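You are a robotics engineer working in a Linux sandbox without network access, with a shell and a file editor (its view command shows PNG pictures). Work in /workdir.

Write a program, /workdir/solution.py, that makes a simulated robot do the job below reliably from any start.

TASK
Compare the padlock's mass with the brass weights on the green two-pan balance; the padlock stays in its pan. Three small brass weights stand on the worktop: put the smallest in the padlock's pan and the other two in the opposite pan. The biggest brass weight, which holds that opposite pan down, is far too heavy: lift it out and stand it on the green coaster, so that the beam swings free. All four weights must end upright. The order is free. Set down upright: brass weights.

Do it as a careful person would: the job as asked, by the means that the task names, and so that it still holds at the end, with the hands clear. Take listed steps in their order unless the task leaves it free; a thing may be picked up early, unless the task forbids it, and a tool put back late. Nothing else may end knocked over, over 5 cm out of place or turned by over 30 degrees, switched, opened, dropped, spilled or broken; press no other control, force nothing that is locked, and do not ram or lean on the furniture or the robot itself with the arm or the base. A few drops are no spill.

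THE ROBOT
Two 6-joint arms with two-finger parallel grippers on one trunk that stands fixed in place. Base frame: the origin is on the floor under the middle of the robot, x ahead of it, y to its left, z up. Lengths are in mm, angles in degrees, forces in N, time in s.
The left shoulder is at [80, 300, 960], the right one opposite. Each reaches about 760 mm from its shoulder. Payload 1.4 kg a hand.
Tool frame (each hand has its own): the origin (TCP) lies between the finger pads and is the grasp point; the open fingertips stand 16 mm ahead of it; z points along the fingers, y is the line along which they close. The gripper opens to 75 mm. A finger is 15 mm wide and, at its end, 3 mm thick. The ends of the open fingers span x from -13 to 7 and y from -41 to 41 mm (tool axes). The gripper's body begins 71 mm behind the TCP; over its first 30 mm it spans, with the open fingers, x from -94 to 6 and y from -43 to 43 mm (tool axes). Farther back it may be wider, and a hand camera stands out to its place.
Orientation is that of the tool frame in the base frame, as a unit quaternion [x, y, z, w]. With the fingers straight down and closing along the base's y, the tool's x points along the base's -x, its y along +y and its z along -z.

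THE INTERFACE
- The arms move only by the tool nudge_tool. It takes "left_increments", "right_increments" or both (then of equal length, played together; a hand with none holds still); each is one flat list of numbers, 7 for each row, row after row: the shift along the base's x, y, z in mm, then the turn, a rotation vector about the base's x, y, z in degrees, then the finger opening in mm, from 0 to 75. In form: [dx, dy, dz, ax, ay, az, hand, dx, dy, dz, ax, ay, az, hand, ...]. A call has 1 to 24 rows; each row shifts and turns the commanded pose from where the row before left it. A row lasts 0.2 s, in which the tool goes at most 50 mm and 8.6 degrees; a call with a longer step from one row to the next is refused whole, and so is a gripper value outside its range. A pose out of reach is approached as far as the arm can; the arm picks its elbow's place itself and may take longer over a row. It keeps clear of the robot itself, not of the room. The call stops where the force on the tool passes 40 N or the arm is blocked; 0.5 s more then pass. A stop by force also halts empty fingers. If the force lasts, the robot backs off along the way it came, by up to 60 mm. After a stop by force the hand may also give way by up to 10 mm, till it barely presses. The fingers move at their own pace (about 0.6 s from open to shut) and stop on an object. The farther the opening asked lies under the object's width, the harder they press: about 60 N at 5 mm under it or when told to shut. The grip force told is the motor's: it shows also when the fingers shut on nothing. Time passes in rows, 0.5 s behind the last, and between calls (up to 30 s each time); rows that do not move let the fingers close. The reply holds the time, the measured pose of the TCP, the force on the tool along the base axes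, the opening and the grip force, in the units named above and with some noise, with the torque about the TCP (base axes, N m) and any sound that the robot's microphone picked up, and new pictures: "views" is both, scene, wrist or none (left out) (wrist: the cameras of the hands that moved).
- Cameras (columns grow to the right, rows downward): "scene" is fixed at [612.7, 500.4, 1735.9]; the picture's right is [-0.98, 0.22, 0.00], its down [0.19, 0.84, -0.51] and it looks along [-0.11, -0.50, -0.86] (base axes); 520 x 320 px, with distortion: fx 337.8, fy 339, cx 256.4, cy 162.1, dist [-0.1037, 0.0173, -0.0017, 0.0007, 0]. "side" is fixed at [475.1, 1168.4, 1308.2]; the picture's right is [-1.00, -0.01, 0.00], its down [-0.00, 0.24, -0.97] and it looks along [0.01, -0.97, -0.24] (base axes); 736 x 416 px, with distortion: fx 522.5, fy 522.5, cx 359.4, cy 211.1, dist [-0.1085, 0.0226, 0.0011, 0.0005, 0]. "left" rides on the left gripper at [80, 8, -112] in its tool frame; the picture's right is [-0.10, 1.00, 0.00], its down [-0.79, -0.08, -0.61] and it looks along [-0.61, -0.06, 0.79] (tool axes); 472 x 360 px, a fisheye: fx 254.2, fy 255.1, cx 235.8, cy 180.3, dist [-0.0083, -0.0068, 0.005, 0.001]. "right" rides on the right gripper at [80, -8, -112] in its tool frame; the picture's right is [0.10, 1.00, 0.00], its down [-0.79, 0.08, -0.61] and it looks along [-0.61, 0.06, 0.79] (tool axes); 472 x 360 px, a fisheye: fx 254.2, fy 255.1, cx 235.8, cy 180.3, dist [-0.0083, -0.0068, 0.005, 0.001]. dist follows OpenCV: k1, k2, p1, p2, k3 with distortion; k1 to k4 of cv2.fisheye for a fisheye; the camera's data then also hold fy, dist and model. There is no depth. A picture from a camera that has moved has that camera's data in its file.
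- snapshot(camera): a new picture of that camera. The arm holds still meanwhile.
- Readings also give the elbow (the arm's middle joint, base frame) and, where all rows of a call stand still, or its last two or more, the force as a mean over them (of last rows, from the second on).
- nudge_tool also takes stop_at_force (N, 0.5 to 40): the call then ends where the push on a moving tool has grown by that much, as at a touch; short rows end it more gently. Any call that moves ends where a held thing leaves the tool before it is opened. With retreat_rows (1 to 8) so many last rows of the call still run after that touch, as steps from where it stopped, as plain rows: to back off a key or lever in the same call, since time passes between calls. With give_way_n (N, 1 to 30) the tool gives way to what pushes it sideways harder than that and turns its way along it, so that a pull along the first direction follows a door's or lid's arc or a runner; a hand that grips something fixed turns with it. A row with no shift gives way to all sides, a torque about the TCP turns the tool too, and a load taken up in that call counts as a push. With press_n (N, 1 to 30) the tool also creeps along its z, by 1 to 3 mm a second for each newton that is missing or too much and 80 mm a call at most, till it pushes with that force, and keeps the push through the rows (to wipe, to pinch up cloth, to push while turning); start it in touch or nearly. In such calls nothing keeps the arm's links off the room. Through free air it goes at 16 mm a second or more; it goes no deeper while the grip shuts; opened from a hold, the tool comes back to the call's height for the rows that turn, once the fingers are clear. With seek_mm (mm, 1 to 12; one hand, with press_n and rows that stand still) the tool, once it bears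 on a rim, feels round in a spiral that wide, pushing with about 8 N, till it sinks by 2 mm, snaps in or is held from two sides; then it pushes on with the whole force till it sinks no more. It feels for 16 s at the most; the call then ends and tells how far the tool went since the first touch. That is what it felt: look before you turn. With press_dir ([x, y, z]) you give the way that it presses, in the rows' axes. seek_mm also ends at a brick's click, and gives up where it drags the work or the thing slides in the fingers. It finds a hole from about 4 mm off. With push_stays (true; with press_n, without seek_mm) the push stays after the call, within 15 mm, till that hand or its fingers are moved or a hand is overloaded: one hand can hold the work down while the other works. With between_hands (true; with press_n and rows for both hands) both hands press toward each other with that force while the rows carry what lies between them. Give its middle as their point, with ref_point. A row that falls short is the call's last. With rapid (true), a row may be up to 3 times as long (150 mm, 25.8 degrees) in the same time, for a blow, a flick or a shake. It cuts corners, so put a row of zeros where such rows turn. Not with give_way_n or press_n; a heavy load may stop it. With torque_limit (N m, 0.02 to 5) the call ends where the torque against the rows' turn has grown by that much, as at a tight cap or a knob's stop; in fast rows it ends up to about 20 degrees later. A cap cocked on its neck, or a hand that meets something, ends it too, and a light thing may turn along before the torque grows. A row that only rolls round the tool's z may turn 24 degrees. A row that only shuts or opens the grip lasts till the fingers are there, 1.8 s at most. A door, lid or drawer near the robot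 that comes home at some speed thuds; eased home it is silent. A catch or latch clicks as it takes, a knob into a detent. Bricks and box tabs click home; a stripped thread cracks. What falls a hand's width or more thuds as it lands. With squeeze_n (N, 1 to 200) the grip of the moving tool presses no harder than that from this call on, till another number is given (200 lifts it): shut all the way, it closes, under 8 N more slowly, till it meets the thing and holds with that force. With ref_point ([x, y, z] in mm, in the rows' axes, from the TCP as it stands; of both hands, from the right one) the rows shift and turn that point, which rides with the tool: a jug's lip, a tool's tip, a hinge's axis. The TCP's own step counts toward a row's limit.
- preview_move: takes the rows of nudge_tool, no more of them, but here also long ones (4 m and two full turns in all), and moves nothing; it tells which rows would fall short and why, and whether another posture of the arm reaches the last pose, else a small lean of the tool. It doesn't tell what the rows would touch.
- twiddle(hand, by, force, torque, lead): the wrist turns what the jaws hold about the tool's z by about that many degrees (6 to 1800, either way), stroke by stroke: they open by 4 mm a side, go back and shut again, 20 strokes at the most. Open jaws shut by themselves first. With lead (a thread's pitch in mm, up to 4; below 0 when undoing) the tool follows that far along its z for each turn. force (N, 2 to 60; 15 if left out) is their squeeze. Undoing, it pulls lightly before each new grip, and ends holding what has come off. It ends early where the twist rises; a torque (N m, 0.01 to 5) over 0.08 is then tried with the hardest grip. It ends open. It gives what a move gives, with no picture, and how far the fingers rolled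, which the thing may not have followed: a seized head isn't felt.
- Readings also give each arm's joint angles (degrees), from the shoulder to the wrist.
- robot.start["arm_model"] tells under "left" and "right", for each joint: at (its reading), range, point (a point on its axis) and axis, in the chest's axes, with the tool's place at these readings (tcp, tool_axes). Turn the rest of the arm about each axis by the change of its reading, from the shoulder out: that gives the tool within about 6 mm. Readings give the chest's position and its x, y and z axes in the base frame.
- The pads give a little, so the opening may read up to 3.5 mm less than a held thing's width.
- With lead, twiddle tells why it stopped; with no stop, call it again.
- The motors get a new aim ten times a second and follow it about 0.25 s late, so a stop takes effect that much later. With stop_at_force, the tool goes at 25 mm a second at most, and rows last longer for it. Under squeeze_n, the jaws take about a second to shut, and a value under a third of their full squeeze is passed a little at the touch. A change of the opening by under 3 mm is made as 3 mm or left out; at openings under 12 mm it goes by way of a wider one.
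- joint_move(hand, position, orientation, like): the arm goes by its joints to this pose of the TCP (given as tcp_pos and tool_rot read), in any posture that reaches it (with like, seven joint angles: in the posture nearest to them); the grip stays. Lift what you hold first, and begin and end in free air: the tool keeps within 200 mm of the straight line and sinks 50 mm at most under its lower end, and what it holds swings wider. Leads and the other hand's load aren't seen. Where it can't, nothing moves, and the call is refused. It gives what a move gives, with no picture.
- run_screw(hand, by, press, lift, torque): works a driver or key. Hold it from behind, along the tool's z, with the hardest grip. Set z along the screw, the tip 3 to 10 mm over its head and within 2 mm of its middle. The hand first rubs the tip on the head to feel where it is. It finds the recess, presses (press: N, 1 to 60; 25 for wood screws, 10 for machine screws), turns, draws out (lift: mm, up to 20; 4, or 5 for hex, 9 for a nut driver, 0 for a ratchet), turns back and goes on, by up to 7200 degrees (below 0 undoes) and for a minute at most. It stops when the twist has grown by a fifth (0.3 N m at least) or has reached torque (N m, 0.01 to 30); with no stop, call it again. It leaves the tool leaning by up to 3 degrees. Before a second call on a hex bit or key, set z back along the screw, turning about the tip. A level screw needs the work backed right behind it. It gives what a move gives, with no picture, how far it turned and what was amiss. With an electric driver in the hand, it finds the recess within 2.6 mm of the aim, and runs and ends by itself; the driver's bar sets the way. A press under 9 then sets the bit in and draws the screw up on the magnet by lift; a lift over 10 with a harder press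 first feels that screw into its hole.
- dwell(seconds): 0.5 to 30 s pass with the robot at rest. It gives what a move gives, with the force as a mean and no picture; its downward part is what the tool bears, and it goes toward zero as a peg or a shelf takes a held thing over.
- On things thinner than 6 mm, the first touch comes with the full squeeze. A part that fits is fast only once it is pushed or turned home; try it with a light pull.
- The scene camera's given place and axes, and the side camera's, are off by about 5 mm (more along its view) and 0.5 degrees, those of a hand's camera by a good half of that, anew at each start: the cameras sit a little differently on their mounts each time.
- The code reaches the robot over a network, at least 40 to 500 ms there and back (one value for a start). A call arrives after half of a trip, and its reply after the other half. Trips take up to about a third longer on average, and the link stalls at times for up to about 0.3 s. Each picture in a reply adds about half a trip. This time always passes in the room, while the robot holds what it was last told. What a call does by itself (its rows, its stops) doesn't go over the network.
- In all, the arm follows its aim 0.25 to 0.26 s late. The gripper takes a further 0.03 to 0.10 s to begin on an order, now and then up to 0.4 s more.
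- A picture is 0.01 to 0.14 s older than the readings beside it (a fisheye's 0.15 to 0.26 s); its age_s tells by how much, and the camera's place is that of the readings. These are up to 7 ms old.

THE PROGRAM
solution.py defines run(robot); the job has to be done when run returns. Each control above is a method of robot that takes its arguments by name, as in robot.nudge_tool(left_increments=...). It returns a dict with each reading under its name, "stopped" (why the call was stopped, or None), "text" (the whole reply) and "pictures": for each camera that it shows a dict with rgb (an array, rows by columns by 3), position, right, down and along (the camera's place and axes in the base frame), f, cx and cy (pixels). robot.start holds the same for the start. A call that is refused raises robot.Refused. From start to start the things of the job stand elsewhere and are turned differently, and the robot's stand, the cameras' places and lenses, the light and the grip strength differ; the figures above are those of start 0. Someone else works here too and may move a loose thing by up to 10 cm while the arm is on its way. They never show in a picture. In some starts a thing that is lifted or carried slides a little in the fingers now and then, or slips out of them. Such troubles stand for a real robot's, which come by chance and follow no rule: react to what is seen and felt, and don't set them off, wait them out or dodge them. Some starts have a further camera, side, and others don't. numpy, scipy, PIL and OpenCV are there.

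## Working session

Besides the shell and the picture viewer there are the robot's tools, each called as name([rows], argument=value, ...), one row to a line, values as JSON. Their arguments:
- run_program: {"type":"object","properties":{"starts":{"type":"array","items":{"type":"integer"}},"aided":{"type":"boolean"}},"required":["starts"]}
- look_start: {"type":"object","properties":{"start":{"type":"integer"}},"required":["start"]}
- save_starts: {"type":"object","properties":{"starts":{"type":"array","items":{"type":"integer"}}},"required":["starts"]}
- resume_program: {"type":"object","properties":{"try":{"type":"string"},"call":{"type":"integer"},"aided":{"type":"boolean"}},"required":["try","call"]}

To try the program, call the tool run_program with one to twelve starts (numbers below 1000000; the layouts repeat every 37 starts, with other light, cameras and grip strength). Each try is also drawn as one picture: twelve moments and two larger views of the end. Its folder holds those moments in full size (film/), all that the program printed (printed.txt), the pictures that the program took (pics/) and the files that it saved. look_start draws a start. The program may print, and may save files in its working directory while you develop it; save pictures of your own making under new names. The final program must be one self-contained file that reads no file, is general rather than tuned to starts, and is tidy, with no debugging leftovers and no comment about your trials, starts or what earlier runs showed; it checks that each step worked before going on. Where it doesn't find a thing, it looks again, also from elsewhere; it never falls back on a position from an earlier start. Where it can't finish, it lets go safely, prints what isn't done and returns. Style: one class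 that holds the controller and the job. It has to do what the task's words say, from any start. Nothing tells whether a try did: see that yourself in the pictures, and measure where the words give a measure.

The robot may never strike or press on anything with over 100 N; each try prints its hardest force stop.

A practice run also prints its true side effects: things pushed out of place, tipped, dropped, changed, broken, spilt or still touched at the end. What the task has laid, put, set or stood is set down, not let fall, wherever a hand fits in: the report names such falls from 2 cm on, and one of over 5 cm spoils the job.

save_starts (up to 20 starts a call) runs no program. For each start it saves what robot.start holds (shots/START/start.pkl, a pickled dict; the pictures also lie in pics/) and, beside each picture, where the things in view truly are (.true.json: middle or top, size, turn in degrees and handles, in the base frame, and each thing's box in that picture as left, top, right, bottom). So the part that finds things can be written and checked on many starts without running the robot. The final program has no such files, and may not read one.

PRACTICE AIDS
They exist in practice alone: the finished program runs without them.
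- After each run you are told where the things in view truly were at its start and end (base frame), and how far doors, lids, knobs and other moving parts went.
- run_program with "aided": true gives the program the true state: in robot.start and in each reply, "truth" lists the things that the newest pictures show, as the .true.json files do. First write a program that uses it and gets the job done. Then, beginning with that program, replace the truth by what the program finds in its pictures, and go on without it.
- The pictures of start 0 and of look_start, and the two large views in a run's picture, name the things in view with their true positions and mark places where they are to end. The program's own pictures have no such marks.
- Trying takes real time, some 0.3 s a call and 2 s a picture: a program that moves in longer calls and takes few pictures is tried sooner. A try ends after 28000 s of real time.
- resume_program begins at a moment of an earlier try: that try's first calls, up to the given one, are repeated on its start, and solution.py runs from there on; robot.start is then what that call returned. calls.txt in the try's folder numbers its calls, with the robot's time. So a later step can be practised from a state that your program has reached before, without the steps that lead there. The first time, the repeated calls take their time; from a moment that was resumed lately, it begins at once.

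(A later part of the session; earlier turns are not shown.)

```bash
cd /workdir && wc -l src.py && sed -n 1,420p src.py
```

```text
1136 src.py
"""Compare the padlock with the brass weights on the two-pan balance.

Lengths are in mm.  Things are found by fitting their outlines to the edges in a picture.
The hands are not quite where they are read, so each hand picture is first registered on
the balance, which corrects that hand's pose; all poses below are corrected ones.
"""
from itertools import product
from types import SimpleNamespace as Record

import cv2
import numpy as np
from scipy.spatial import ConvexHull, KDTree
from scipy.spatial.transform import Rotation

UP = np.array([0., 0., 1.])
WORKTOP, FRONT_EDGE = 900., 485.
DIAMETERS = {500: 45., 20: 15.4, 100: 26.3, 50: 20.9}  # by grams, in the order of the work
PAN_RADIUS, PAN_FLOOR, PAN_DEPTH = 68.6, 45., 12.2
PAN_ARM, PAN_LEVEL, PAN_TRAVEL = 99., 996., 16.  # reach of the beam, mid height, half swing
COASTER_RADIUS, COASTER_HEIGHT = 55., 5.
PANS = {"left pan": 1, "right pan": -1}
JOINTS = [0, 1, 3, 4, 5, 6]
PLAY = np.radians([.15, .55, .35, .28, .22, .25])  # by how much a joint trails its aim
FINE_PLAY = np.radians([.1, .55, .3, .2, .15, 0])
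STIFFNESS = np.array([80, 80, 80, 10, 10, 10]) * 1e3  # of the joints, in N mm a radian
RAMP = (80., 38., 14., 0.)  # heights of the stops on the way down to a grip
LOOKOUTS = [[(480, 160, 1110, 50, -15), (465, 180, 1070, 30, -10)],  # x, y, z, tilt, azimuth (left hand)
            [(520, 60, 1120, 50, -5), (470, 40, 1050, 30, -20)],
            [(540, 300, 1110, 50, -35), (500, 330, 1040, 35, -15)]]
GRIP_GAP, RELEASE_GAP = 22., 14.  # by how much the fingers open beyond a weight
FIXED = np.zeros(6)


def unit(v):
    return v / (np.linalg.norm(v, axis=-1, keepdims=True) + 1e-12)


def turn(vector):
    return cv2.Rodrigues(np.asarray(vector, float))[0]


def turn_vector(matrix):
    return Rotation.from_matrix(matrix).as_rotvec()


def heading(degrees):
    return turn(np.radians(degrees) * UP)[:, 0]


def tool_axes(tilt, azimuth):
    """Fingers raised by tilt from straight down, pointing along azimuth, closing level."""
    return turn(np.radians(azimuth) * UP) @ turn([0, -np.radians(tilt), 0]) @ np.diag([-1., 1, -1])


def lathe(*rings, count=48):
    a = np.linspace(0, 2 * np.pi, count, endpoint=False)
    return np.vstack([np.c_[r * np.cos(a), r * np.sin(a), np.full(count, z)] for r, z in rings])


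def grid(*axes):
    return np.array(list(product(*axes)), float)


def ball(radius):
    angles = np.linspace(-np.pi / 2, np.pi / 2, 7)
    return lathe(*zip(radius * np.cos(angles), radius * np.sin(angles)), count=12)


def rounded_box(half_x, half_y, height, radius):
    corners = grid((radius - half_x, half_x - radius), (radius - half_y, half_y - radius),
                   (radius, height - radius))
    points = (corners[:, None] + ball(radius)).reshape(-1, 3)
    return points[ConvexHull(points).vertices]


def moved(pieces, position, axes=np.eye(3)):
    """A solid is a list of convex pieces, each given by its corners."""
    return [piece @ axes.T + position for piece in pieces]


def weight_solid(d):
    return [lathe((d / 2, 0), (d / 2, .76 * d)),
            lathe((.168 * d, .7 * d), (.168 * d, .93 * d)),
            lathe((.168 * d, .915 * d), (.298 * d, 1.025 * d), (.225 * d, 1.155 * d))]


def finger_solid(width, backs=(-6.5, -20.3, -42, -80)):
    """Both fingers in the tool frame, from the tips backward."""
    cuts = [np.array([(5.5, 0, z), (5.5, thick, z), (back, 0, z), (back, max(2, thick / 2.5), z)])
            for z, thick, back in zip((15.7, -4, -35, -71), (2, 6.1, 18.5, 25), backs)]
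    return [(np.vstack(pair) + [0, width / 2, 0]) * [1, side, 1]
            for pair in zip(cuts, cuts[1:]) for side in (-1, 1)]


HAND_BODY = lathe((50, -71), (50, -170), count=16) * [1, .92, 1] + [-44, 0, 0]
PAN_RIM = lathe((PAN_RADIUS, PAN_DEPTH), count=90)
PAN = np.vstack([PAN_RIM, lathe((48.5, -3.6), count=90)])
BALANCE_BASE = rounded_box(43.7, 140, 26.7, 6)
PADLOCK = [rounded_box(20, 17, 15, 2) + [0, -14, 0],
           lathe((15, 4.5), (15, 10.5), count=24) * [1, 1.1, 1] + [0, 14.5, 0]]


class Weighing:
    """The controller and the job.  A step that fails raises RuntimeError and is tried anew."""

    def __init__(self, robot):
        self.robot = robot
        self.reading = robot.start
        self.balance = self.coaster = self.padlock = None
        self.weights = [Record(grams=grams, size=size, on=None, place=None, goal=None, failures=0, tried=[])
                        for grams, size in DIAMETERS.items()]
        self.hands = [self.new_hand(name, side) for name, side in (("left", 1), ("right", -1))]

    # ------------------------------------------------------------------ pictures

    def new_hand(self, name, side):
        """Set up a hand; the sight of its own fingertips tells where its camera sits."""
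        hand = Record(name=name, side=side, shift=np.zeros(3), skew=np.eye(3), lag=np.zeros(6),
                      burden=0., opening=75., held=None, hold=None, way_out=None,
                      parked=False, registered=False, surveyed=False)
        picture = self.reading["pictures"][name]
        tcp, axes = self.pose(hand)
        hand.command = tcp
        camera = self.new_view(picture)
        hand.eye, hand.eye_axes = (camera.origin - tcp) @ axes, axes.T @ camera.axes
        tips = moved(finger_solid(self.reading[name + "_width"])[:4], tcp, axes)
        dark = np.clip((95 - cv2.GaussianBlur(camera.rgb.max(2), (0, 0), .6)) / 25, 0, 1)
        depths = np.outer(range(-12, 13, 3), unit(tcp - camera.origin))
        shifts = (self.across(camera, tcp, 9, .75)[:, None] + depths).reshape(-1, 3)
        start, _ = self.search(camera, [tips], dark, shifts)
        found = self.fit(camera, lambda x: [moved(tips, start + x)], FIXED, [4, 4, 4], dark, loose=0)
        if found.good > .3:
            hand.eye = hand.eye - (start + found.x) @ axes
        return hand

    def new_view(self, picture, hand=None):
        """A white-balanced picture with its colour maps and its camera's pose."""
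        rgb = picture["rgb"].astype(np.float32)
        greys = cv2.GaussianBlur(rgb, (0, 0), 1.5).reshape(-1, 3)
        greys = greys[(greys[:, 1] > np.percentile(greys[:, 1], 45)) & (greys.max(1) < 245)]
        rgb = rgb / np.median(greys / greys[:, 1:2], axis=0) * (130 / np.median(greys[:, 1]))
        r, g, b = cv2.GaussianBlur(rgb, (0, 0), .6).transpose(2, 0, 1)
        hue = (g - b) / np.maximum(r - b, 1)
        brass = (np.clip(((r - b) / (r + b + 25) - .15) / .2, 0, 1)
                 * np.clip((hue - .2) / .15, 0, 1) * np.clip((1.3 - hue) / .2, 0, 1))
        green = np.clip(((g - r) / (g + r + 20) - .02) / .04, 0, 1) * (g > .95 * b)
        u, _, vt = np.linalg.svd(np.array([picture["right"], picture["down"], picture["along"]]).T)
        view = Record(rgb=rgb, brass=brass, green=green, free=np.ones_like(brass), hand=hand,
                      focal=np.array([picture["f"], picture.get("fy", picture["f"])]),
                      centre=np.array([picture["cx"], picture["cy"]]),
                      dist=np.array(picture.get("dist", np.zeros(5)), float),
                      fisheye=picture.get("model") == "fisheye",
                      origin=np.array(picture["position"], float), axes=u @ vt,
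                      eye=np.zeros(3), eye_axes=np.eye(3))
        if hand:
            view.origin, view.axes = self.pose(hand)
            view.eye, view.eye_axes = hand.eye, hand.eye_axes
            own = finger_solid(self.reading[hand.name + "_width"]) + [HAND_BODY] + self.load(hand)
            view.free = 1 - self.cover(view, moved(own, view.origin, view.axes))
        return view

    @staticmethod
    def viewpoint(view):
        return view.origin + view.axes @ view.eye

    @staticmethod
    def project(view, points, error=FIXED):
        """Pixels of points, with the camera's carrier shifted and turned by error."""
        local = (points - view.origin - error[:3]) @ view.axes @ turn(error[3:])
        q, k = (local - view.eye) @ view.eye_axes, view.dist
        if view.fisheye:
            angle = np.minimum(np.arctan2(np.linalg.norm(q[..., :2], axis=-1), q[..., 2]), 1.6)
            radius = angle * np.polyval([*k[::-1], 1], angle ** 2)
            return unit(q[..., :2]) * radius[..., None] * view.focal + view.centre
        xy = q[..., :2] / q[..., 2:]
        r2 = (xy ** 2).sum(-1, keepdims=True)
        xy = xy * (np.polyval([k[4], k[1], k[0], 1], r2) + 2 * xy @ k[[3, 2], None]) + r2 * k[[3, 2]]
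        return xy * view.focal + view.centre

    @staticmethod
    def rays(view, pixels):
        lens = cv2.fisheye if view.fisheye else cv2
        flat = (np.array(pixels, float).reshape(-1, 1, 2) - view.centre) / view.focal
        flat = lens.undistortPoints(flat, np.eye(3), view.dist)[:, 0]
        return unit(np.c_[flat, np.ones(len(flat))]) @ (view.axes @ view.eye_axes).T

    def on_plane(self, view, pixels, height):
        eye, rays = self.viewpoint(view), self.rays(view, pixels)
        return eye + rays * (height - eye[2]) / np.minimum(rays[:, 2:], -1e-3)

    def across(self, view, point, radius, step):
        """A grid of shifts square to the line of sight to point."""
        sight = unit(point - self.viewpoint(view))
        side = unit(np.cross(sight, (view.axes @ view.eye_axes)[:, 1]))
        steps = np.arange(-radius, radius + step / 2, step)
        return grid(steps, steps) @ [side, np.cross(sight, side)]

    def cover(self, view, solid, margin=2):
        """The part of the picture that a solid takes up."""
        mask = np.zeros_like(view.brass)
        for piece in solid:
            hull = cv2.convexHull(self.project(view, piece).round().astype(np.int32))
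            cv2.fillConvexPoly(mask, hull, 1)
        return cv2.dilate(mask, np.ones((2 * margin + 1,) * 2))

    @staticmethod
    def masked(view, mask):
        return Record(**{**vars(view), "free": view.free * mask})

    @staticmethod
    def blobs(mask, least):
        """The pixels of each patch of a mask, largest first."""
        count, labels, stats, _ = cv2.connectedComponentsWithStats(mask.astype(np.uint8))
        order = sorted(range(1, count), key=lambda k: -stats[k, 4])
        return [np.argwhere(labels == k)[:, ::-1].astype(float) for k in order if stats[k, 4] >= least]

    @staticmethod
    def sample(image, pixels):
        maps = pixels.reshape(len(pixels), -1, 2).astype(np.float32)
        values = cv2.remap(image, maps, None, cv2.INTER_LINEAR, borderValue=0)
        return values.reshape(pixels.shape[:-1] + image.shape[2:])

    def outline(self, view, solids, step=1.5):
        """Marks along the solids' outlines, each as two corners and a share between them."""
        marks, first = [], 0
        for solid in solids:
            corners = np.vstack(solid) - self.viewpoint(view)
            sight = unit(corners.mean(0))
            side = unit(np.cross(sight, (view.axes @ view.eye_axes)[:, 1]))
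            flat = corners @ np.c_[side, np.cross(sight, side)] / (corners @ sight)[:, None]
            flat = (flat * view.focal[0]).astype(np.float32)
            bounds = np.cumsum([0] + [len(piece) for piece in solid])
            hulls = [a + cv2.convexHull(flat[a:b], returnPoints=False).ravel()
                     for a, b in zip(bounds, bounds[1:])]
            for hull in hulls:
                ahead = np.roll(hull, -1)
                lengths = np.linalg.norm(flat[ahead] - flat[hull], axis=1)
                along = np.arange(step / 2, min(lengths.sum(), 3000), step)
                edge = np.minimum(np.searchsorted(np.cumsum(lengths), along), len(hull) - 1)
                share = 1 - (np.cumsum(lengths)[edge] - along) / lengths[edge]
                a, b = hull[edge], ahead[edge]
                spots = flat[a] + (flat[b] - flat[a]) * share[:, None]
                shown = np.ones(len(spots), bool)
                for other in hulls:
                    if other is not hull:
                        normals = unit(flat[np.roll(other, -1)] - flat[other])[:, ::-1] * [1, -1]
                        shown &= (spots @ normals.T - (flat[other] * normals).sum(1)).max(1) > 1
                marks.append(np.c_[a + first, b + first, share][shown])
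            first += len(corners)
        return np.vstack(marks)

    def trace(self, view, solids, marks, error=FIXED):
        """Points, pixels and outward picture normals of an outline's marks."""
        corners = np.vstack([piece for solid in solids for piece in solid])
        a, b = corners[marks[:, 0].astype(int)], corners[marks[:, 1].astype(int)]
        points = a + (b - a) * marks[:, 2:]
        pixels = self.project(view, points, error)
        tangents = unit(self.project(view, points + .1 * unit(b - a), error) - pixels)
        return points, pixels, tangents[:, ::-1] * [1, -1]

    def edges(self, view, pixels, normals, reach, colour, loose):
        """Offset and trust of the best edge within reach along each normal.

        Edges where colour ends are preferred; loose is the worth of the others.
        """
        steps = np.arange(-reach - 2, reach + 2.01, .25)
        lines = pixels[:, None] + normals[:, None] * steps[:, None]
        aside = .8 * (normals[:, ::-1] * [-1, 1])[:, None]
        rgb = sum(self.sample(view.rgb, lines + k * aside) for k in (-1, 0, 1)) / 3
        rgb = cv2.GaussianBlur(rgb, (9, 1), 2)
        contrast = np.linalg.norm(rgb[:, 5:-11] - rgb[:, 11:-5], axis=2)
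        inside = self.sample(colour, lines)
        ending = np.clip(inside[:, 1:-15] - inside[:, 15:-1], loose, 1)
        steps = steps[8:-8]
        peak = np.zeros(contrast.shape, bool)
        peak[:, 1:-1] = (contrast[:, 1:-1] >= contrast[:, :-2]) & (contrast[:, 1:-1] > contrast[:, 2:])
        score = np.minimum(contrast, 60) ** .5 * ending * peak * np.exp(-.5 * (steps / reach / 1.5) ** 2)
        row, best = np.arange(len(pixels)), np.clip(score.argmax(1), 1, len(steps) - 2)
        a, b, c = (contrast[row, best + k] for k in (-1, 0, 1))
        offset = steps[best] + .25 * np.clip(.5 * (a - c) / np.minimum(a - 2 * b + c, -1e-6), -1, 1)
        trust = np.clip((ending[row, best] - .15) / .4, 0, 1) * np.clip(b / 25, 0, 1) * peak[row, best]
        return offset, trust * self.sample(view.free, lines).min(1)

    def search(self, view, solids, colour, shifts, loose=0.):
        """The shift of the solids at which their outlines are best seen, and its score."""
        points, _, normals = self.trace(view, solids, self.outline(view, solids, 2.))
        every = slice(None, None, 1 + len(points) // 250)
        pixels = self.project(view, points[every, None] + shifts)
        inner, outer = pixels - 1.3 * normals[every, None], pixels + 1.3 * normals[every, None]
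        contrast = np.linalg.norm(self.sample(view.rgb, inner) - self.sample(view.rgb, outer), axis=2)
        ending = np.clip(self.sample(colour, inner) - self.sample(colour, outer), loose, 1)
        score = (np.minimum(contrast / 30, 1) * ending * self.sample(view.free, outer)).mean(0)
        return shifts[score.argmax()], score.max()

    def fit(self, view, model, slack, spread, colour, reaches=(5, 3, 2, 1.5), loose=.3):
        """Fit the solids model(x) to the picture's edges.

        slack and spread are the expected sizes of the camera's pose error and of x.
        """
        scale = np.r_[slack, spread].astype(float)
        state = np.zeros(len(scale))
        for reach in reaches:
            x = state * scale
            solids = model(x[6:])
            marks = self.outline(view, solids)
            _, pixels, normals = self.trace(view, solids, marks, x[:6])
            offset, trust = self.edges(view, pixels, normals, reach, colour, loose if reach <= 3 else 0)
            slopes = np.array([((self.trace(view, model(y[6:]), marks, y[:6])[1] - pixels)
                                * normals).sum(1) for y in x + np.diag(scale) / 1e3]).T * 1e3
            change = np.zeros(len(scale))
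            for k in range(8):
                worth = trust / (1 + ((offset - slopes @ change) / max(.4, reach * .7 ** k / 2)) ** 2) ** 2
                change = np.linalg.solve(slopes.T @ (slopes * worth[:, None]) + np.eye(len(scale)),
                                         slopes.T @ (worth * offset) - state)
            state = state + change
        shown = self.sample(view.free, pixels)
        agreed = (trust * (abs(offset - slopes @ change) < .8)).sum()
        return Record(error=(state * scale)[:6], x=(state * scale)[6:], shown=shown.mean(),
                      good=agreed / max(shown.sum(), .4 * len(shown), 1))

    @staticmethod
    def correct(view, error):
        """Take a fitted pose error over into a view and its hand."""
        view.origin, view.axes = view.origin + error[:3], view.axes @ turn(error[3:])
        if view.hand:
            view.hand.shift = view.hand.shift + error[:3]
            view.hand.skew = view.hand.skew @ turn(error[3:])

    # ------------------------------------------------------------------ finding things

    def pan(self, name, balance=None):
        """The middle of a pan's floor.  A balance is x, y, its yaw and the left pan's rise."""
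        x, y, yaw, swing = self.balance if balance is None else balance
        return np.array([x, y, PAN_LEVEL]) + PANS[name] * (turn(yaw * UP) @ [0, PAN_ARM, swing])

    def level(self, support):
        if support in PANS:
            return self.pan(support)[2]
        return WORKTOP + COASTER_HEIGHT * (support == "coaster")

    def foot(self, thing):
        return np.r_[thing.place[:2], self.level(thing.on)]

    def balance_solids(self, balance):
        """The base, the pans and, as outlines of their own, the pans' rims."""
        base = moved([BALANCE_BASE], np.r_[balance[:2], WORKTOP], turn(balance[2] * UP))
        return [base] + [[piece + self.pan(name, balance)] for name in PANS for piece in (PAN, PAN_RIM)]

    def find_balance(self, view):
        """The pans are two large brass patches above the worktop; their widths tell their distances."""
        eye, middles = self.viewpoint(view), []
        for blob in self.blobs(view.brass * view.free > .5, 200):
            rays = self.rays(view, cv2.convexHull(blob.astype(np.float32)))
            spans = np.linalg.norm(rays[:, None] - rays, axis=2)
            a, b = np.unravel_index(spans.argmax(), spans.shape)
            middle = eye + unit(rays[a] + rays[b]) * 2 * PAN_RADIUS / spans.max()
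            if abs(middle[2] - PAN_LEVEL) < 130 and middle[0] > FRONT_EDGE:
                middles.append(middle)
        if len(middles) < 2:
            return
        slack, best = [0, 0, 12, .05, .05, .05] if view.hand else [0, 0, 5, .005, .005, .005], .36
        colour = np.maximum(view.brass, view.green)
        for swing in (PAN_TRAVEL, -PAN_TRAVEL):
            ends = np.array(sorted(middles[:2], key=lambda p: -p[1]))
            if view.hand:
                ends = eye + (ends - eye) * 2 * PAN_ARM / np.linalg.norm(ends[0] - ends[1])
            else:
                heights = PAN_LEVEL + PAN_DEPTH + np.array([[swing], [-swing]])
                ends = eye + (ends - eye) * (heights - eye[2]) / (ends[:, 2:] - eye[2])
            beam = ends[0] - ends[1]
            guess = np.r_[ends.mean(0)[:2], np.arctan2(-beam[0], beam[1]), swing]
            shift, _ = self.search(view, self.balance_solids(guess), colour, self.across(view, ends[0], 45, 3))
            found = self.fit(view, lambda x: [moved(solid, shift) for solid in self.balance_solids(guess + x)],
                             slack, [25, 25, .15, 1], colour, (16, 14, 12, 10, 7, 5, 3, 2, 1.5))
            if found.good > best:
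                best, self.balance = found.good, guess + found.x
                self.balance[:2] = self.balance[:2] + shift[:2] if view.hand else guess[:2]

    def register(self, view, swinging):
        """Correct the hand's pose by the balance; if that may have swung, measure the beam too."""
        hand, colour = view.hand, np.maximum(view.brass, view.green)
        slack = [3, 3, 3, .005, .005, .005] if hand.registered else [10, 10, 12, .06, .06, .06]
        swings = [self.balance[3]] + [-PAN_TRAVEL, -8, 0, 8, PAN_TRAVEL] * swinging
        best = None
        for radius in (0, 36) if hand.registered else (36,):
            shifts = self.across(view, np.r_[self.balance[:2], PAN_LEVEL], radius, 2)
            for swing in swings:
                guess = np.r_[self.balance[:3], swing]
                shift, _ = self.search(view, self.balance_solids(guess), colour, shifts)
                found = self.fit(
                    view, lambda x: [moved(s, shift) for s in self.balance_solids(guess + [0, 0, 0, x[0]])],
                    slack, [5 * swinging], colour, (12, 9, 6, 4, 3, 2, 1.5)[0 if radius else 2:])
                if best is None or found.good > best[0] + .02:
                    best = found.good, found.error - np.r_[shift, 0, 0, 0], swing + found.x[0]
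            if best[0] > (.42 if radius else .33):
                self.correct(view, best[1])
                self.balance[3] = np.clip(best[2], -PAN_TRAVEL, PAN_TRAVEL)
                hand.registered = True
                return True
        return False

    def glance(self, hand):
        """A picture from a hand at rest."""
        self.send(hand, [np.zeros(6)], views="wrist")
        return self.new_view(self.reading["pictures"][hand.name], hand)

    def look(self, hand, swinging=False):
        """A picture from a hand that is high enough to see the balance, registered on that."""
        view, sought = self.glance(hand), self.balance is None
        if sought:
            self.find_balance(view)
        view.registered = self.balance is not None and self.register(view, swinging)
        if sought and view.registered:  # with nothing else to go by, the hand is taken to be where it is read
            self.balance[:2] -= hand.shift[:2]
            self.correct(view, np.r_[-hand.shift[:2], 0, 0, 0, 0])
        return view

    def scan_worktop(self, view):
        """Note the weights on the worktop, told apart by their size, and the coaster."""
        pans = [PAN + self.pan(name) for name in PANS]
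```

```bash
cd /workdir && sed -n 420,800p src.py
```

```text
        pans = [PAN + self.pan(name) for name in PANS]
        in_pans = [piece for weight in self.weights if weight.on in PANS
                   for piece in moved(weight_solid(weight.size + 4), self.foot(weight))]
        view = self.masked(view, 1 - self.cover(view, pans + in_pans))
        self.find_coaster(view)
        sightings = {}
        for blob in self.blobs(view.brass * view.free > .5, 15)[:12]:
            middle = self.on_plane(view, blob.mean(0), WORKTOP + 10)[0]
            size = np.sqrt(len(blob)) * np.linalg.norm(middle - self.viewpoint(view)) / view.focal[0]
            middle = self.on_plane(view, blob.mean(0), WORKTOP + .47 * size)[0]
            local = (middle - np.r_[self.balance[:2], 0]) @ turn(self.balance[2] * UP)
            if not (9 < size < 60 and FRONT_EDGE - 20 < middle[0] < 820) or (abs(local[:2]) < [44, 140]).all():
                continue
            on_coaster = self.coaster is not None and np.linalg.norm(middle[:2] - self.coaster) < COASTER_RADIUS
            support = "coaster" if on_coaster else "worktop"
            foot = np.r_[middle[:2], self.level(support)]
            found = self.fit(view, lambda x: [moved(weight_solid(size + x[2]), foot + [*x[:2], 0])],
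                             FIXED, [15, 15, size / 4], view.brass, (4, 3, 2, 1.5, 1.5))
            weight = min(self.weights, key=lambda w: abs(np.log(abs(size + found.x[2]) / w.size)))
            good = found.good * found.shown
            if good > sightings.get(weight.grams, [.6])[0] and abs((size + found.x[2]) / weight.size - 1) < .11:
                sightings[weight.grams] = good, weight, support, foot[:2] + found.x[:2]
        for good, weight, support, place in sightings.values():
            rivals = [other for other in self.weights if other.grams not in sightings
                      and other.on == support and np.linalg.norm(other.place - place) < 14]
            if weight.on in (None, "worktop", "coaster") and (good > .8 or not rivals):
                for other in rivals:
                    other.on = None
                weight.on, weight.place = support, place

    def find_coaster(self, view):
        base = self.cover(view, self.balance_solids(self.balance)[0])
        for blob in self.blobs(view.green * view.free * (1 - base) > .5, 250)[:3]:
            points = self.on_plane(view, blob[::3], self.level("coaster"))
            middle, radius = cv2.minEnclosingCircle(points[:, :2].astype(np.float32))
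            if not .7 < radius / COASTER_RADIUS < 1.4:
                continue
            disc = lathe((COASTER_RADIUS, 0), (COASTER_RADIUS, COASTER_HEIGHT)) + [*middle, WORKTOP]
            found = self.fit(view, lambda x: [[disc + x]], FIXED, [20, 20, 3], view.green, (10, 7, 4, 3, 2))
            if found.good > .45:
                self.coaster = middle + found.x[:2]
                return True
        return False

    def find_in_pan(self, view, weight, name):
        """Search the free part of a pan's floor for a standing weight."""
        middle, room = self.pan(name), PAN_FLOOR + 6 - weight.size / 2
        steps = np.arange(-room, room, 1.5)
        shifts = grid(steps, steps, [0])
        taken = self.obstacles(weight)
        taken = taken[(taken[:, 2] > middle[2] + 1) & (taken[:, 2] < middle[2] + PAN_DEPTH)]
        gaps = KDTree(taken[:, :2]).query((middle + shifts)[:, :2])[0]
        shifts = shifts[(np.linalg.norm(shifts, axis=1) < room) & (gaps > weight.size / 2 - 4)]
        if not len(shifts):
            return False
        shift, _ = self.search(view, [moved(weight_solid(weight.size), middle)], view.brass, shifts, loose=.7)
        found = self.fit(view, lambda x: [moved(weight_solid(weight.size), middle + shift + x)],
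                         FIXED, [4, 4, 1], view.brass, (3, 2, 1.5), loose=.6)
        if found.good < .62 - weight.size / 220:
            return False
        weight.on, weight.place = name, (middle + shift + found.x)[:2]
        return True

    def find_padlock(self, view, name):
        """Search inside a pan's rim for the padlock, lying flat and turned any way."""
        inside = cv2.erode(self.cover(view, [PAN_RIM + self.pan(name)]), np.ones((9, 9)))
        view = self.masked(view, inside)
        steps = np.arange(-28, 28.1, 2)
        tries = [(*self.search(view, [moved(PADLOCK, self.pan(name), turn(yaw * UP))], view.brass,
                               grid(steps, steps, [0]), loose=1), yaw)
                 for yaw in np.radians(range(0, 360, 10))]
        shift, score, yaw = max(tries, key=lambda t: t[1])
        if score > .55:
            self.padlock = Record(on=name, place=(self.pan(name) + shift)[:2], yaw=yaw)

    def brassiness(self, view, solid):
        """By how much more a solid's part of the picture is brass than its surroundings."""
        inside = self.cover(view, solid, 0) * view.free
        around = (self.cover(view, solid, 5) - self.cover(view, solid, 1)) * view.free
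        return (view.brass * (inside / (inside.sum() + 1) - around / (around.sum() + 1))).sum()

    def track(self, view, weight):
        """Measure a weight near its noted place: whether it stands there, or None if that is hidden.

        The known height of its support tells the hand's height.
        """
        eye, foot, loose, enough = self.viewpoint(view), self.foot(weight), .3, .45
        solid = moved(weight_solid(weight.size), foot)
        if weight.on in PANS:
            middle, loose, enough = self.pan(weight.on), .6, .33
            wall = self.cover(view, [PAN + middle])
            if eye[2] > middle[2] + PAN_DEPTH:
                wall = wall * (1 - self.cover(view, [PAN_RIM + middle], margin=0))
                wall = wall * self.cover(view, [PAN[PAN @ (foot - eye) < 0] + middle])
            view = self.masked(view, 1 - wall)
        for other in self.weights:
            if other.on == weight.on and np.linalg.norm(self.foot(other) - eye) < np.linalg.norm(foot - eye):
                view = self.masked(view, 1 - self.cover(view, moved(weight_solid(other.size), self.foot(other))))
        pixels = self.trace(view, [solid], self.outline(view, [solid]))[1]
        if eye[2] < WORKTOP + 4 or self.sample(view.free, pixels).mean() < .4:
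            return None
        shift, _ = self.search(view, [solid], view.brass, self.across(view, foot, 9, .75), loose)
        found = self.fit(view, lambda x: [moved(solid, shift + x)], FIXED, [6, 6, 6], view.brass,
                         (3, 3, 2, 1.5), loose)
        shift = shift + found.x
        good = max(found.good, self.brassiness(view, moved(solid, shift)) - .25)
        if good < enough or abs(shift[2]) > 8 or np.linalg.norm(shift) > 18:
            return False
        self.correct(view, np.r_[-shift[2] * UP, 0, 0, 0])
        weight.place = weight.place + shift[:2]
        return True

    def measure_hold(self, view):
        """Measure how the held weight sits between the fingers."""
        hand = view.hand
        foot, axes = hand.hold
        solid = weight_solid(hand.held.size)
        own = Record(**{**vars(view), "free": np.ones_like(view.free)})

        def model(x, shift):
            return [moved(moved(solid, foot + x[:3], turn([0, x[3], 0]) @ axes), view.origin + shift, view.axes)]

        steps = np.arange(-12, 12.1, .5)
        shifts = np.outer(steps, view.axes @ axes[:, 2])
        shift, _ = self.search(own, model(np.zeros(4), 0), view.brass, shifts, .4)
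        found = self.fit(own, lambda x: model(x, shift), FIXED, [3, 1, 3, .06], view.brass, (4, 3, 2, 1.5), .5)
        if found.good > .4:
            hand.hold = foot + found.x[:3] + shift @ view.axes, turn([0, found.x[3], 0]) @ axes

    # ------------------------------------------------------------------ the arms

    def read_pose(self, hand):
        return (np.array(self.reading[hand.name + "_tcp_pos"], float),
                Rotation.from_quat(self.reading[hand.name + "_tool_rot"]).as_matrix())

    def pose(self, hand):
        tcp, axes = self.read_pose(hand)
        return tcp + hand.shift, axes @ hand.skew

    def forward(self, hand, angles):
        """The tool's pose as read at these joint angles, and its Jacobian (turns at 200 mm)."""
        arm = self.robot.start["arm_model"][hand.name]
        axes, origin = np.eye(3), np.array(self.robot.start["chest position"], float)
        points, directions = [], []
        for joint, angle in zip(JOINTS, angles):
            point, axis = np.array(arm["point"][joint]), np.array(arm["axis"][joint])
            points.append(axes @ point + origin)
            directions.append(axes @ axis)
            swing = turn(axis * (angle - np.radians(arm["at"][joint])))
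            origin, axes = origin + axes @ (point - swing @ point), axes @ swing
        tcp, directions = axes @ arm["tcp"] + origin, np.array(directions)
        jacobian = np.c_[np.cross(directions, tcp - points), 200 * directions].T
        return tcp, axes @ np.array(arm["tool_axes"]).T, jacobian

    def inverse(self, hand, tcp, axes, angles):
        """Joint angles near the given ones at which this pose is read, or None."""
        for _ in range(16):
            now, now_axes, jacobian = self.forward(hand, angles)
            error = np.r_[tcp - now, 200 * turn_vector(axes @ now_axes.T)]
            if np.linalg.norm(error) < .03:
                return angles
            step = np.linalg.solve(jacobian.T @ jacobian + 4 * np.eye(6), jacobian.T @ error)
            angles = angles + step * min(1, .5 / abs(step).max())
        return None

    def angles(self, hand):
        read = np.radians(self.reading[hand.name + "_joint angles"])[JOINTS]
        exact = self.inverse(hand, *self.read_pose(hand), read)
        return read if exact is None else exact

    def reaches(self, hand, tcp, axes):
        """Whether the arm reaches a pose with some stretch and joint range to spare."""
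        arm = self.robot.start["arm_model"][hand.name]
        low, high = np.radians(arm["range"])[JOINTS].T
        tcp = tcp - hand.shift + 8 * unit(tcp - self.shoulder(hand))
        angles = self.inverse(hand, tcp, axes @ hand.skew.T, np.radians(arm["at"])[JOINTS])
        return angles is not None and bool(((angles > low + .06) & (angles < high - .06)).all())

    def shoulder(self, hand):
        start = self.robot.start
        return np.add(start["chest position"], start["arm_model"][hand.name]["point"][0])

    def send(self, hand, steps, **options):
        """Play rows of shifts and turns (radians); make sure that nothing was hit or lost.

        An arm that sags under the big weight may be called blocked; glide deals with that.
        """
        rows = [float(v) for step in steps for v in (*step[:3], *np.degrees(step[3:]), hand.opening)]
        self.reading = self.robot.nudge_tool(**{hand.name + "_increments": rows}, **options)
        weight, stopped = hand.held, self.reading["stopped"]
        hand.command = hand.command + np.sum(steps, axis=0)[:3]
        if stopped or weight:
            hand.command = self.read_pose(hand)[0]
        if weight and self.reading[hand.name + "_width"] < weight.size - 6:
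            hand.held, hand.burden, weight.on = None, 0., None
            raise RuntimeError(f"the {weight.grams} g weight slipped out")
        if stopped and not ("blocked" in stopped and weight and weight.grams == 500):
            raise RuntimeError(f"the {hand.name} arm was {stopped}")

    def eases_off(self, hand):
        """An empty hand far behind its command presses on something: take that back and say so."""
        strain = hand.command - self.read_pose(hand)[0]
        pressing = np.linalg.norm(strain) > 20
        if pressing:
            self.send(hand, [np.r_[-strain / 3, 0, 0, 0]] * 3 + [np.zeros(6)])
        return pressing

    def set_fingers(self, hand, opening):
        hand.opening = float(opening)
        self.send(hand, np.zeros((2, 6)))

    def aim(self, hand, angles, lag, burden):
        """The pose to command for these joint angles, with burden newtons hanging on the tool."""
        sag = self.forward(hand, angles)[2][2] * burden / STIFFNESS
        return self.forward(hand, angles + lag + sag)[:2]

    def glide(self, hand, route, speed, bearing=True):
        """Eased straight moves through the poses of a route, in one call.

        Each joint's aim leads by its play and its sag.  The first leg takes up or gives off the load.
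        """
        burden = hand.held.grams * .00981 if hand.held and bearing else 0.
        poses = [self.read_pose(hand)] * 2 + [(tcp - hand.shift, axes @ hand.skew.T) for tcp, axes in route]
        legs = [(*a, b[0] - a[0], turn_vector(b[1] @ a[1].T)) for a, b in zip(poses, poses[1:])]
        counts = np.array([1.5 * max(np.linalg.norm(shift) / speed, np.linalg.norm(swing) / .1, .01)
                           for _, _, shift, swing in legs])
        counts[0] = 1.2 * abs(burden - hand.burden)
        counts = np.ceil(counts * min(1, (23 - len(legs)) / max(counts.sum(), 1))).astype(int)
        first = angles = self.angles(hand)
        lag, steps, borne = hand.lag, [], hand.burden
        aim = self.aim(hand, angles, lag, borne)
        for (start, start_axes, shift, swing), count in zip(legs, counts):
            for share in (1 - np.cos(np.linspace(0, np.pi, count + 1)[1:])) / 2:
                ahead = self.inverse(hand, start + share * shift, turn(share * swing) @ start_axes, angles)
                if ahead is None:
                    raise RuntimeError(f"a pose is out of the {hand.name} arm's reach")
                lag, angles = np.clip(lag + 4 * (ahead - angles), -PLAY, PLAY), ahead
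                before, aim = aim, self.aim(hand, angles, lag, borne + share * (burden - borne))
                steps.append(np.r_[aim[0] - before[0], turn_vector(aim[1] @ before[1].T)])
            borne = burden
        hand.parked, hand.lag, hand.burden = False, lag, burden
        self.send(hand, steps + [np.zeros(6)] * 2)
        if self.reading["stopped"]:  # the command has lost its lead: the arm sinks, or a support takes the load
            self.send(hand, np.zeros((4, 6)))
            give = (self.forward(hand, angles)[2][2] ** 2 / STIFFNESS).sum()
            hand.burden = np.clip((poses[-1][0] - self.read_pose(hand)[0])[2] / give, 0, burden)
            return False
        got = self.angles(hand)
        rest = np.clip(lag + angles - got, -PLAY, PLAY)
        dragged = (abs(got - first) > np.radians(.15)) & ((got - first) * lag > 0)
        hand.lag = np.where(dragged, np.sign(lag) * np.maximum(abs(lag), abs(rest)), rest)
        return True

    def move(self, hand, tcp, axes, speed=25.):
        """Go straight to a pose, at speed mm a row at the most."""
        for tolerance in (7, 11, 15):
            if not self.glide(hand, [(tcp, axes)], speed) or np.linalg.norm(self.pose(hand)[0] - tcp) < tolerance:
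                return
            if self.eases_off(hand):
                break
        raise RuntimeError(f"the {hand.name} hand doesn't get where it is sent")

    def trim(self, hand, tcp, tolerance):
        """Take out a small position error, mostly by the wrist and by joints that need not reverse."""
        for _ in range(4):
            error = tcp - self.pose(hand)[0]
            if self.eases_off(hand) or np.linalg.norm(error) < tolerance:
                return
            error = error * min(1, 6 / np.linalg.norm(error))
            full = self.forward(hand, self.angles(hand))[2]
            jacobian, ease = full[:3], np.array([1, .36, .36, 4, 4, 0])
            change = ease * (jacobian.T @ np.linalg.solve(jacobian * ease @ jacobian.T, error))
            ease = ease * np.where(change * hand.lag < 0, .25, 1)
            change = ease * (jacobian.T @ np.linalg.solve(jacobian * ease @ jacobian.T + 100 * np.eye(3), error))
            lag = np.clip(hand.lag, -FINE_PLAY, FINE_PLAY)
            hand.lag = np.clip(lag + change, -FINE_PLAY, FINE_PLAY)
            step = full @ (change + hand.lag - lag) / [2, 2, 2, 400, 400, 400]
            self.send(hand, [step, step, np.zeros(6)])

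    # ------------------------------------------------------------------ planning

    @staticmethod
    def load(hand):
        return moved(weight_solid(hand.held.size), *hand.hold) if hand.held else []

    def obstacles(self, without=None):
        """Points on everything near the work, but for one weight."""
        if self.balance is None:
            return np.zeros((1, 3))
        frame = np.vstack([grid(np.linspace(-44, 44, 9), np.linspace(-140, 140, 25), [27]),
                           grid([-20, 20], [-8, 8], [40, 55, 70]),
                           grid([0, 20], np.linspace(-24, 24, 7), np.linspace(75, 135, 7))])
        clouds = moved([frame], np.r_[self.balance[:2], WORKTOP], turn(self.balance[2] * UP))
        pan = lathe((PAN_RADIUS, PAN_DEPTH), (58, 4), (PAN_FLOOR, -6), count=60)
        clouds += [pan + self.pan(name) for name in PANS]
        if self.padlock:
            box = grid(np.linspace(-20, 20, 8), np.linspace(-31, 31, 11), [2, 8, 15])
            clouds += moved([box], self.foot(self.padlock), turn(self.padlock.yaw * UP))
        for weight in self.weights:
            if weight is not without and weight.on not in (None, "hand"):
                rings = np.array([(.5, .1), (.5, .45), (.5, .76), (.3, 1.03), (.2, 1.16)]) * weight.size
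                clouds.append(lathe(*rings, count=14) + self.foot(weight))
        return np.vstack(clouds)

    @staticmethod
    def envelope(hand, width, load=()):
        """The faces of a hand's convex pieces and the corners of its camera, in the tool frame."""
        camera = ball(16) + [85, 8 * hand.side, -118]
        stalk = grid([0, 85], [-5, 5], [-124, -114]) + [0, 6 * hand.side, 0]
        fingers = finger_solid(width, backs=(-9, -29, -61, -96))
        pieces = fingers + [HAND_BODY, camera, stalk] + [piece[::4] for piece in load]
        faces = [np.unique(ConvexHull(piece).equations.round(3), axis=0) for piece in pieces]
        return Record(faces=np.vstack(faces), firsts=np.cumsum([0] + [len(f) for f in faces[:-1]]), camera=camera)

    @staticmethod
    def clearance(envelope, obstacles, poses, too_little=-np.inf):
        """The least room that a hand has in these poses; below zero it collides."""
        room = 40.
        for tcp, axes in poses:
            if room < too_little:
                break
            local = (obstacles - tcp) @ axes
            local = local[(abs(local - [0, 0, -70]) < [135, 100, 140]).all(1)]
            if len(local):
                beyond = local @ envelope.faces[:, :3].T + envelope.faces[:, 3]
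                room = min(room, np.maximum.reduceat(beyond, envelope.firsts, axis=1).min())
            camera = envelope.camera @ axes.T + tcp
            room = min(room, np.maximum(camera[:, 2] - WORKTOP, FRONT_EDGE - 10 - camera[:, 0]).min() - 4)
        return room

    def grip_pose(self, weight, foot, stance, height=0.):
        """The pose whose fingertips' lowest corner lies low on a weight, or height up the ramp."""
        axes, ahead = tool_axes(stance.tilt, stance.azimuth), heading(stance.azimuth)
        corner = foot + (2.5 + .3 * (weight.size - 15)) * UP + .25 * (weight.size - 13) * ahead
        return corner - axes @ [5.5, 0, 15.7] + self.ramp(stance, height), axes

    def screened(self, weight, foot, azimuth):
        """Whether another weight hides foot from a hand that comes along azimuth."""
        others = [other for other in self.weights if other is not weight and other.on == "worktop"]
        offsets = [(self.foot(other) - foot) @ turn(np.radians(azimuth) * UP) for other in others]
        return any(-150 < ahead < 0 and abs(aside) < 18 and up == 0 for ahead, aside, up in offsets)

    def stances(self, hand, weight, foot, tilts, gap, rise=0.):
        """For each tilt, the best way to hold a weight at foot, with its merit: mainly the room."""
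        obstacles, best = self.obstacles(weight), {}
        empty = self.envelope(hand, weight.size + gap)
        radial = np.degrees(np.arctan2(*(foot - self.shoulder(hand))[1::-1]))
        for tilt in tilts:
            tcp, axes = self.grip_pose(weight, foot, Record(tilt=tilt, azimuth=radial, slope=0))
            if not self.reaches(hand, tcp + rise * UP, axes):
                continue
            body = moved(weight_solid(weight.size)[:1], (foot + 6 * UP - tcp) @ axes, axes.T)
            loaded, to_beat = self.envelope(hand, weight.size, body), -10
            for aside, slope in product((0, -12, 12, -25, 25, -40, 40, -55, 55, -70, 70), (.5, 1.2)):
                stance = Record(tilt=tilt, azimuth=radial + aside, slope=slope)
                cost = abs(aside) / 18 + slope / 2 + 3 * self.screened(weight, foot, stance.azimuth)
                if 12 - cost <= to_beat:
                    continue
                ramp = [self.grip_pose(weight, foot, stance, height) for height in (0, 10, 22, 38, 58, 80)]
                room = self.clearance(empty, obstacles, ramp, to_beat + cost)
                if room - cost <= to_beat:
                    continue
                stance.merit = min(room, 12, self.clearance(loaded, obstacles, ramp[1:4])) - cost
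                extremes = [ramp[-1][0], ramp[0][0] + rise * UP, ramp[3][0] + rise * UP]
                if stance.merit > to_beat and all(self.reaches(hand, point, ramp[0][1]) for point in extremes):
                    best[tilt], to_beat = stance, stance.merit
        return best

    def spots(self, weight, support):
        """Places to stand a weight on a support, each with a cost."""
        if support == "coaster":
            return [(0, np.r_[self.coaster, self.level(support)])]
        if support == "worktop":
            places = grid([FRONT_EDGE + 50, FRONT_EDGE + 80], range(-125, 126, 25), [WORKTOP])
            others = [w.place for w in self.weights if w.on == "worktop"] + [self.coaster + [0, -30]]
            crowding = [max(0, 110 - np.linalg.norm(others - place[:2], axis=1).min()) for place in places]
            costs = np.array(crowding) / 10 + abs(places[:, 1]) / 100
            return [(costs[k], places[k]) for k in np.argsort(costs)[:3]]
        radius = min(27, PAN_FLOOR - 8 - weight.size / 2)
        leave_room = sum(w.goal == support for w in self.undone()) > 1
        bearings = (75, 285, 100, 260) if leave_room else (180, 215, 145, 250, 110, 290, 70)
```

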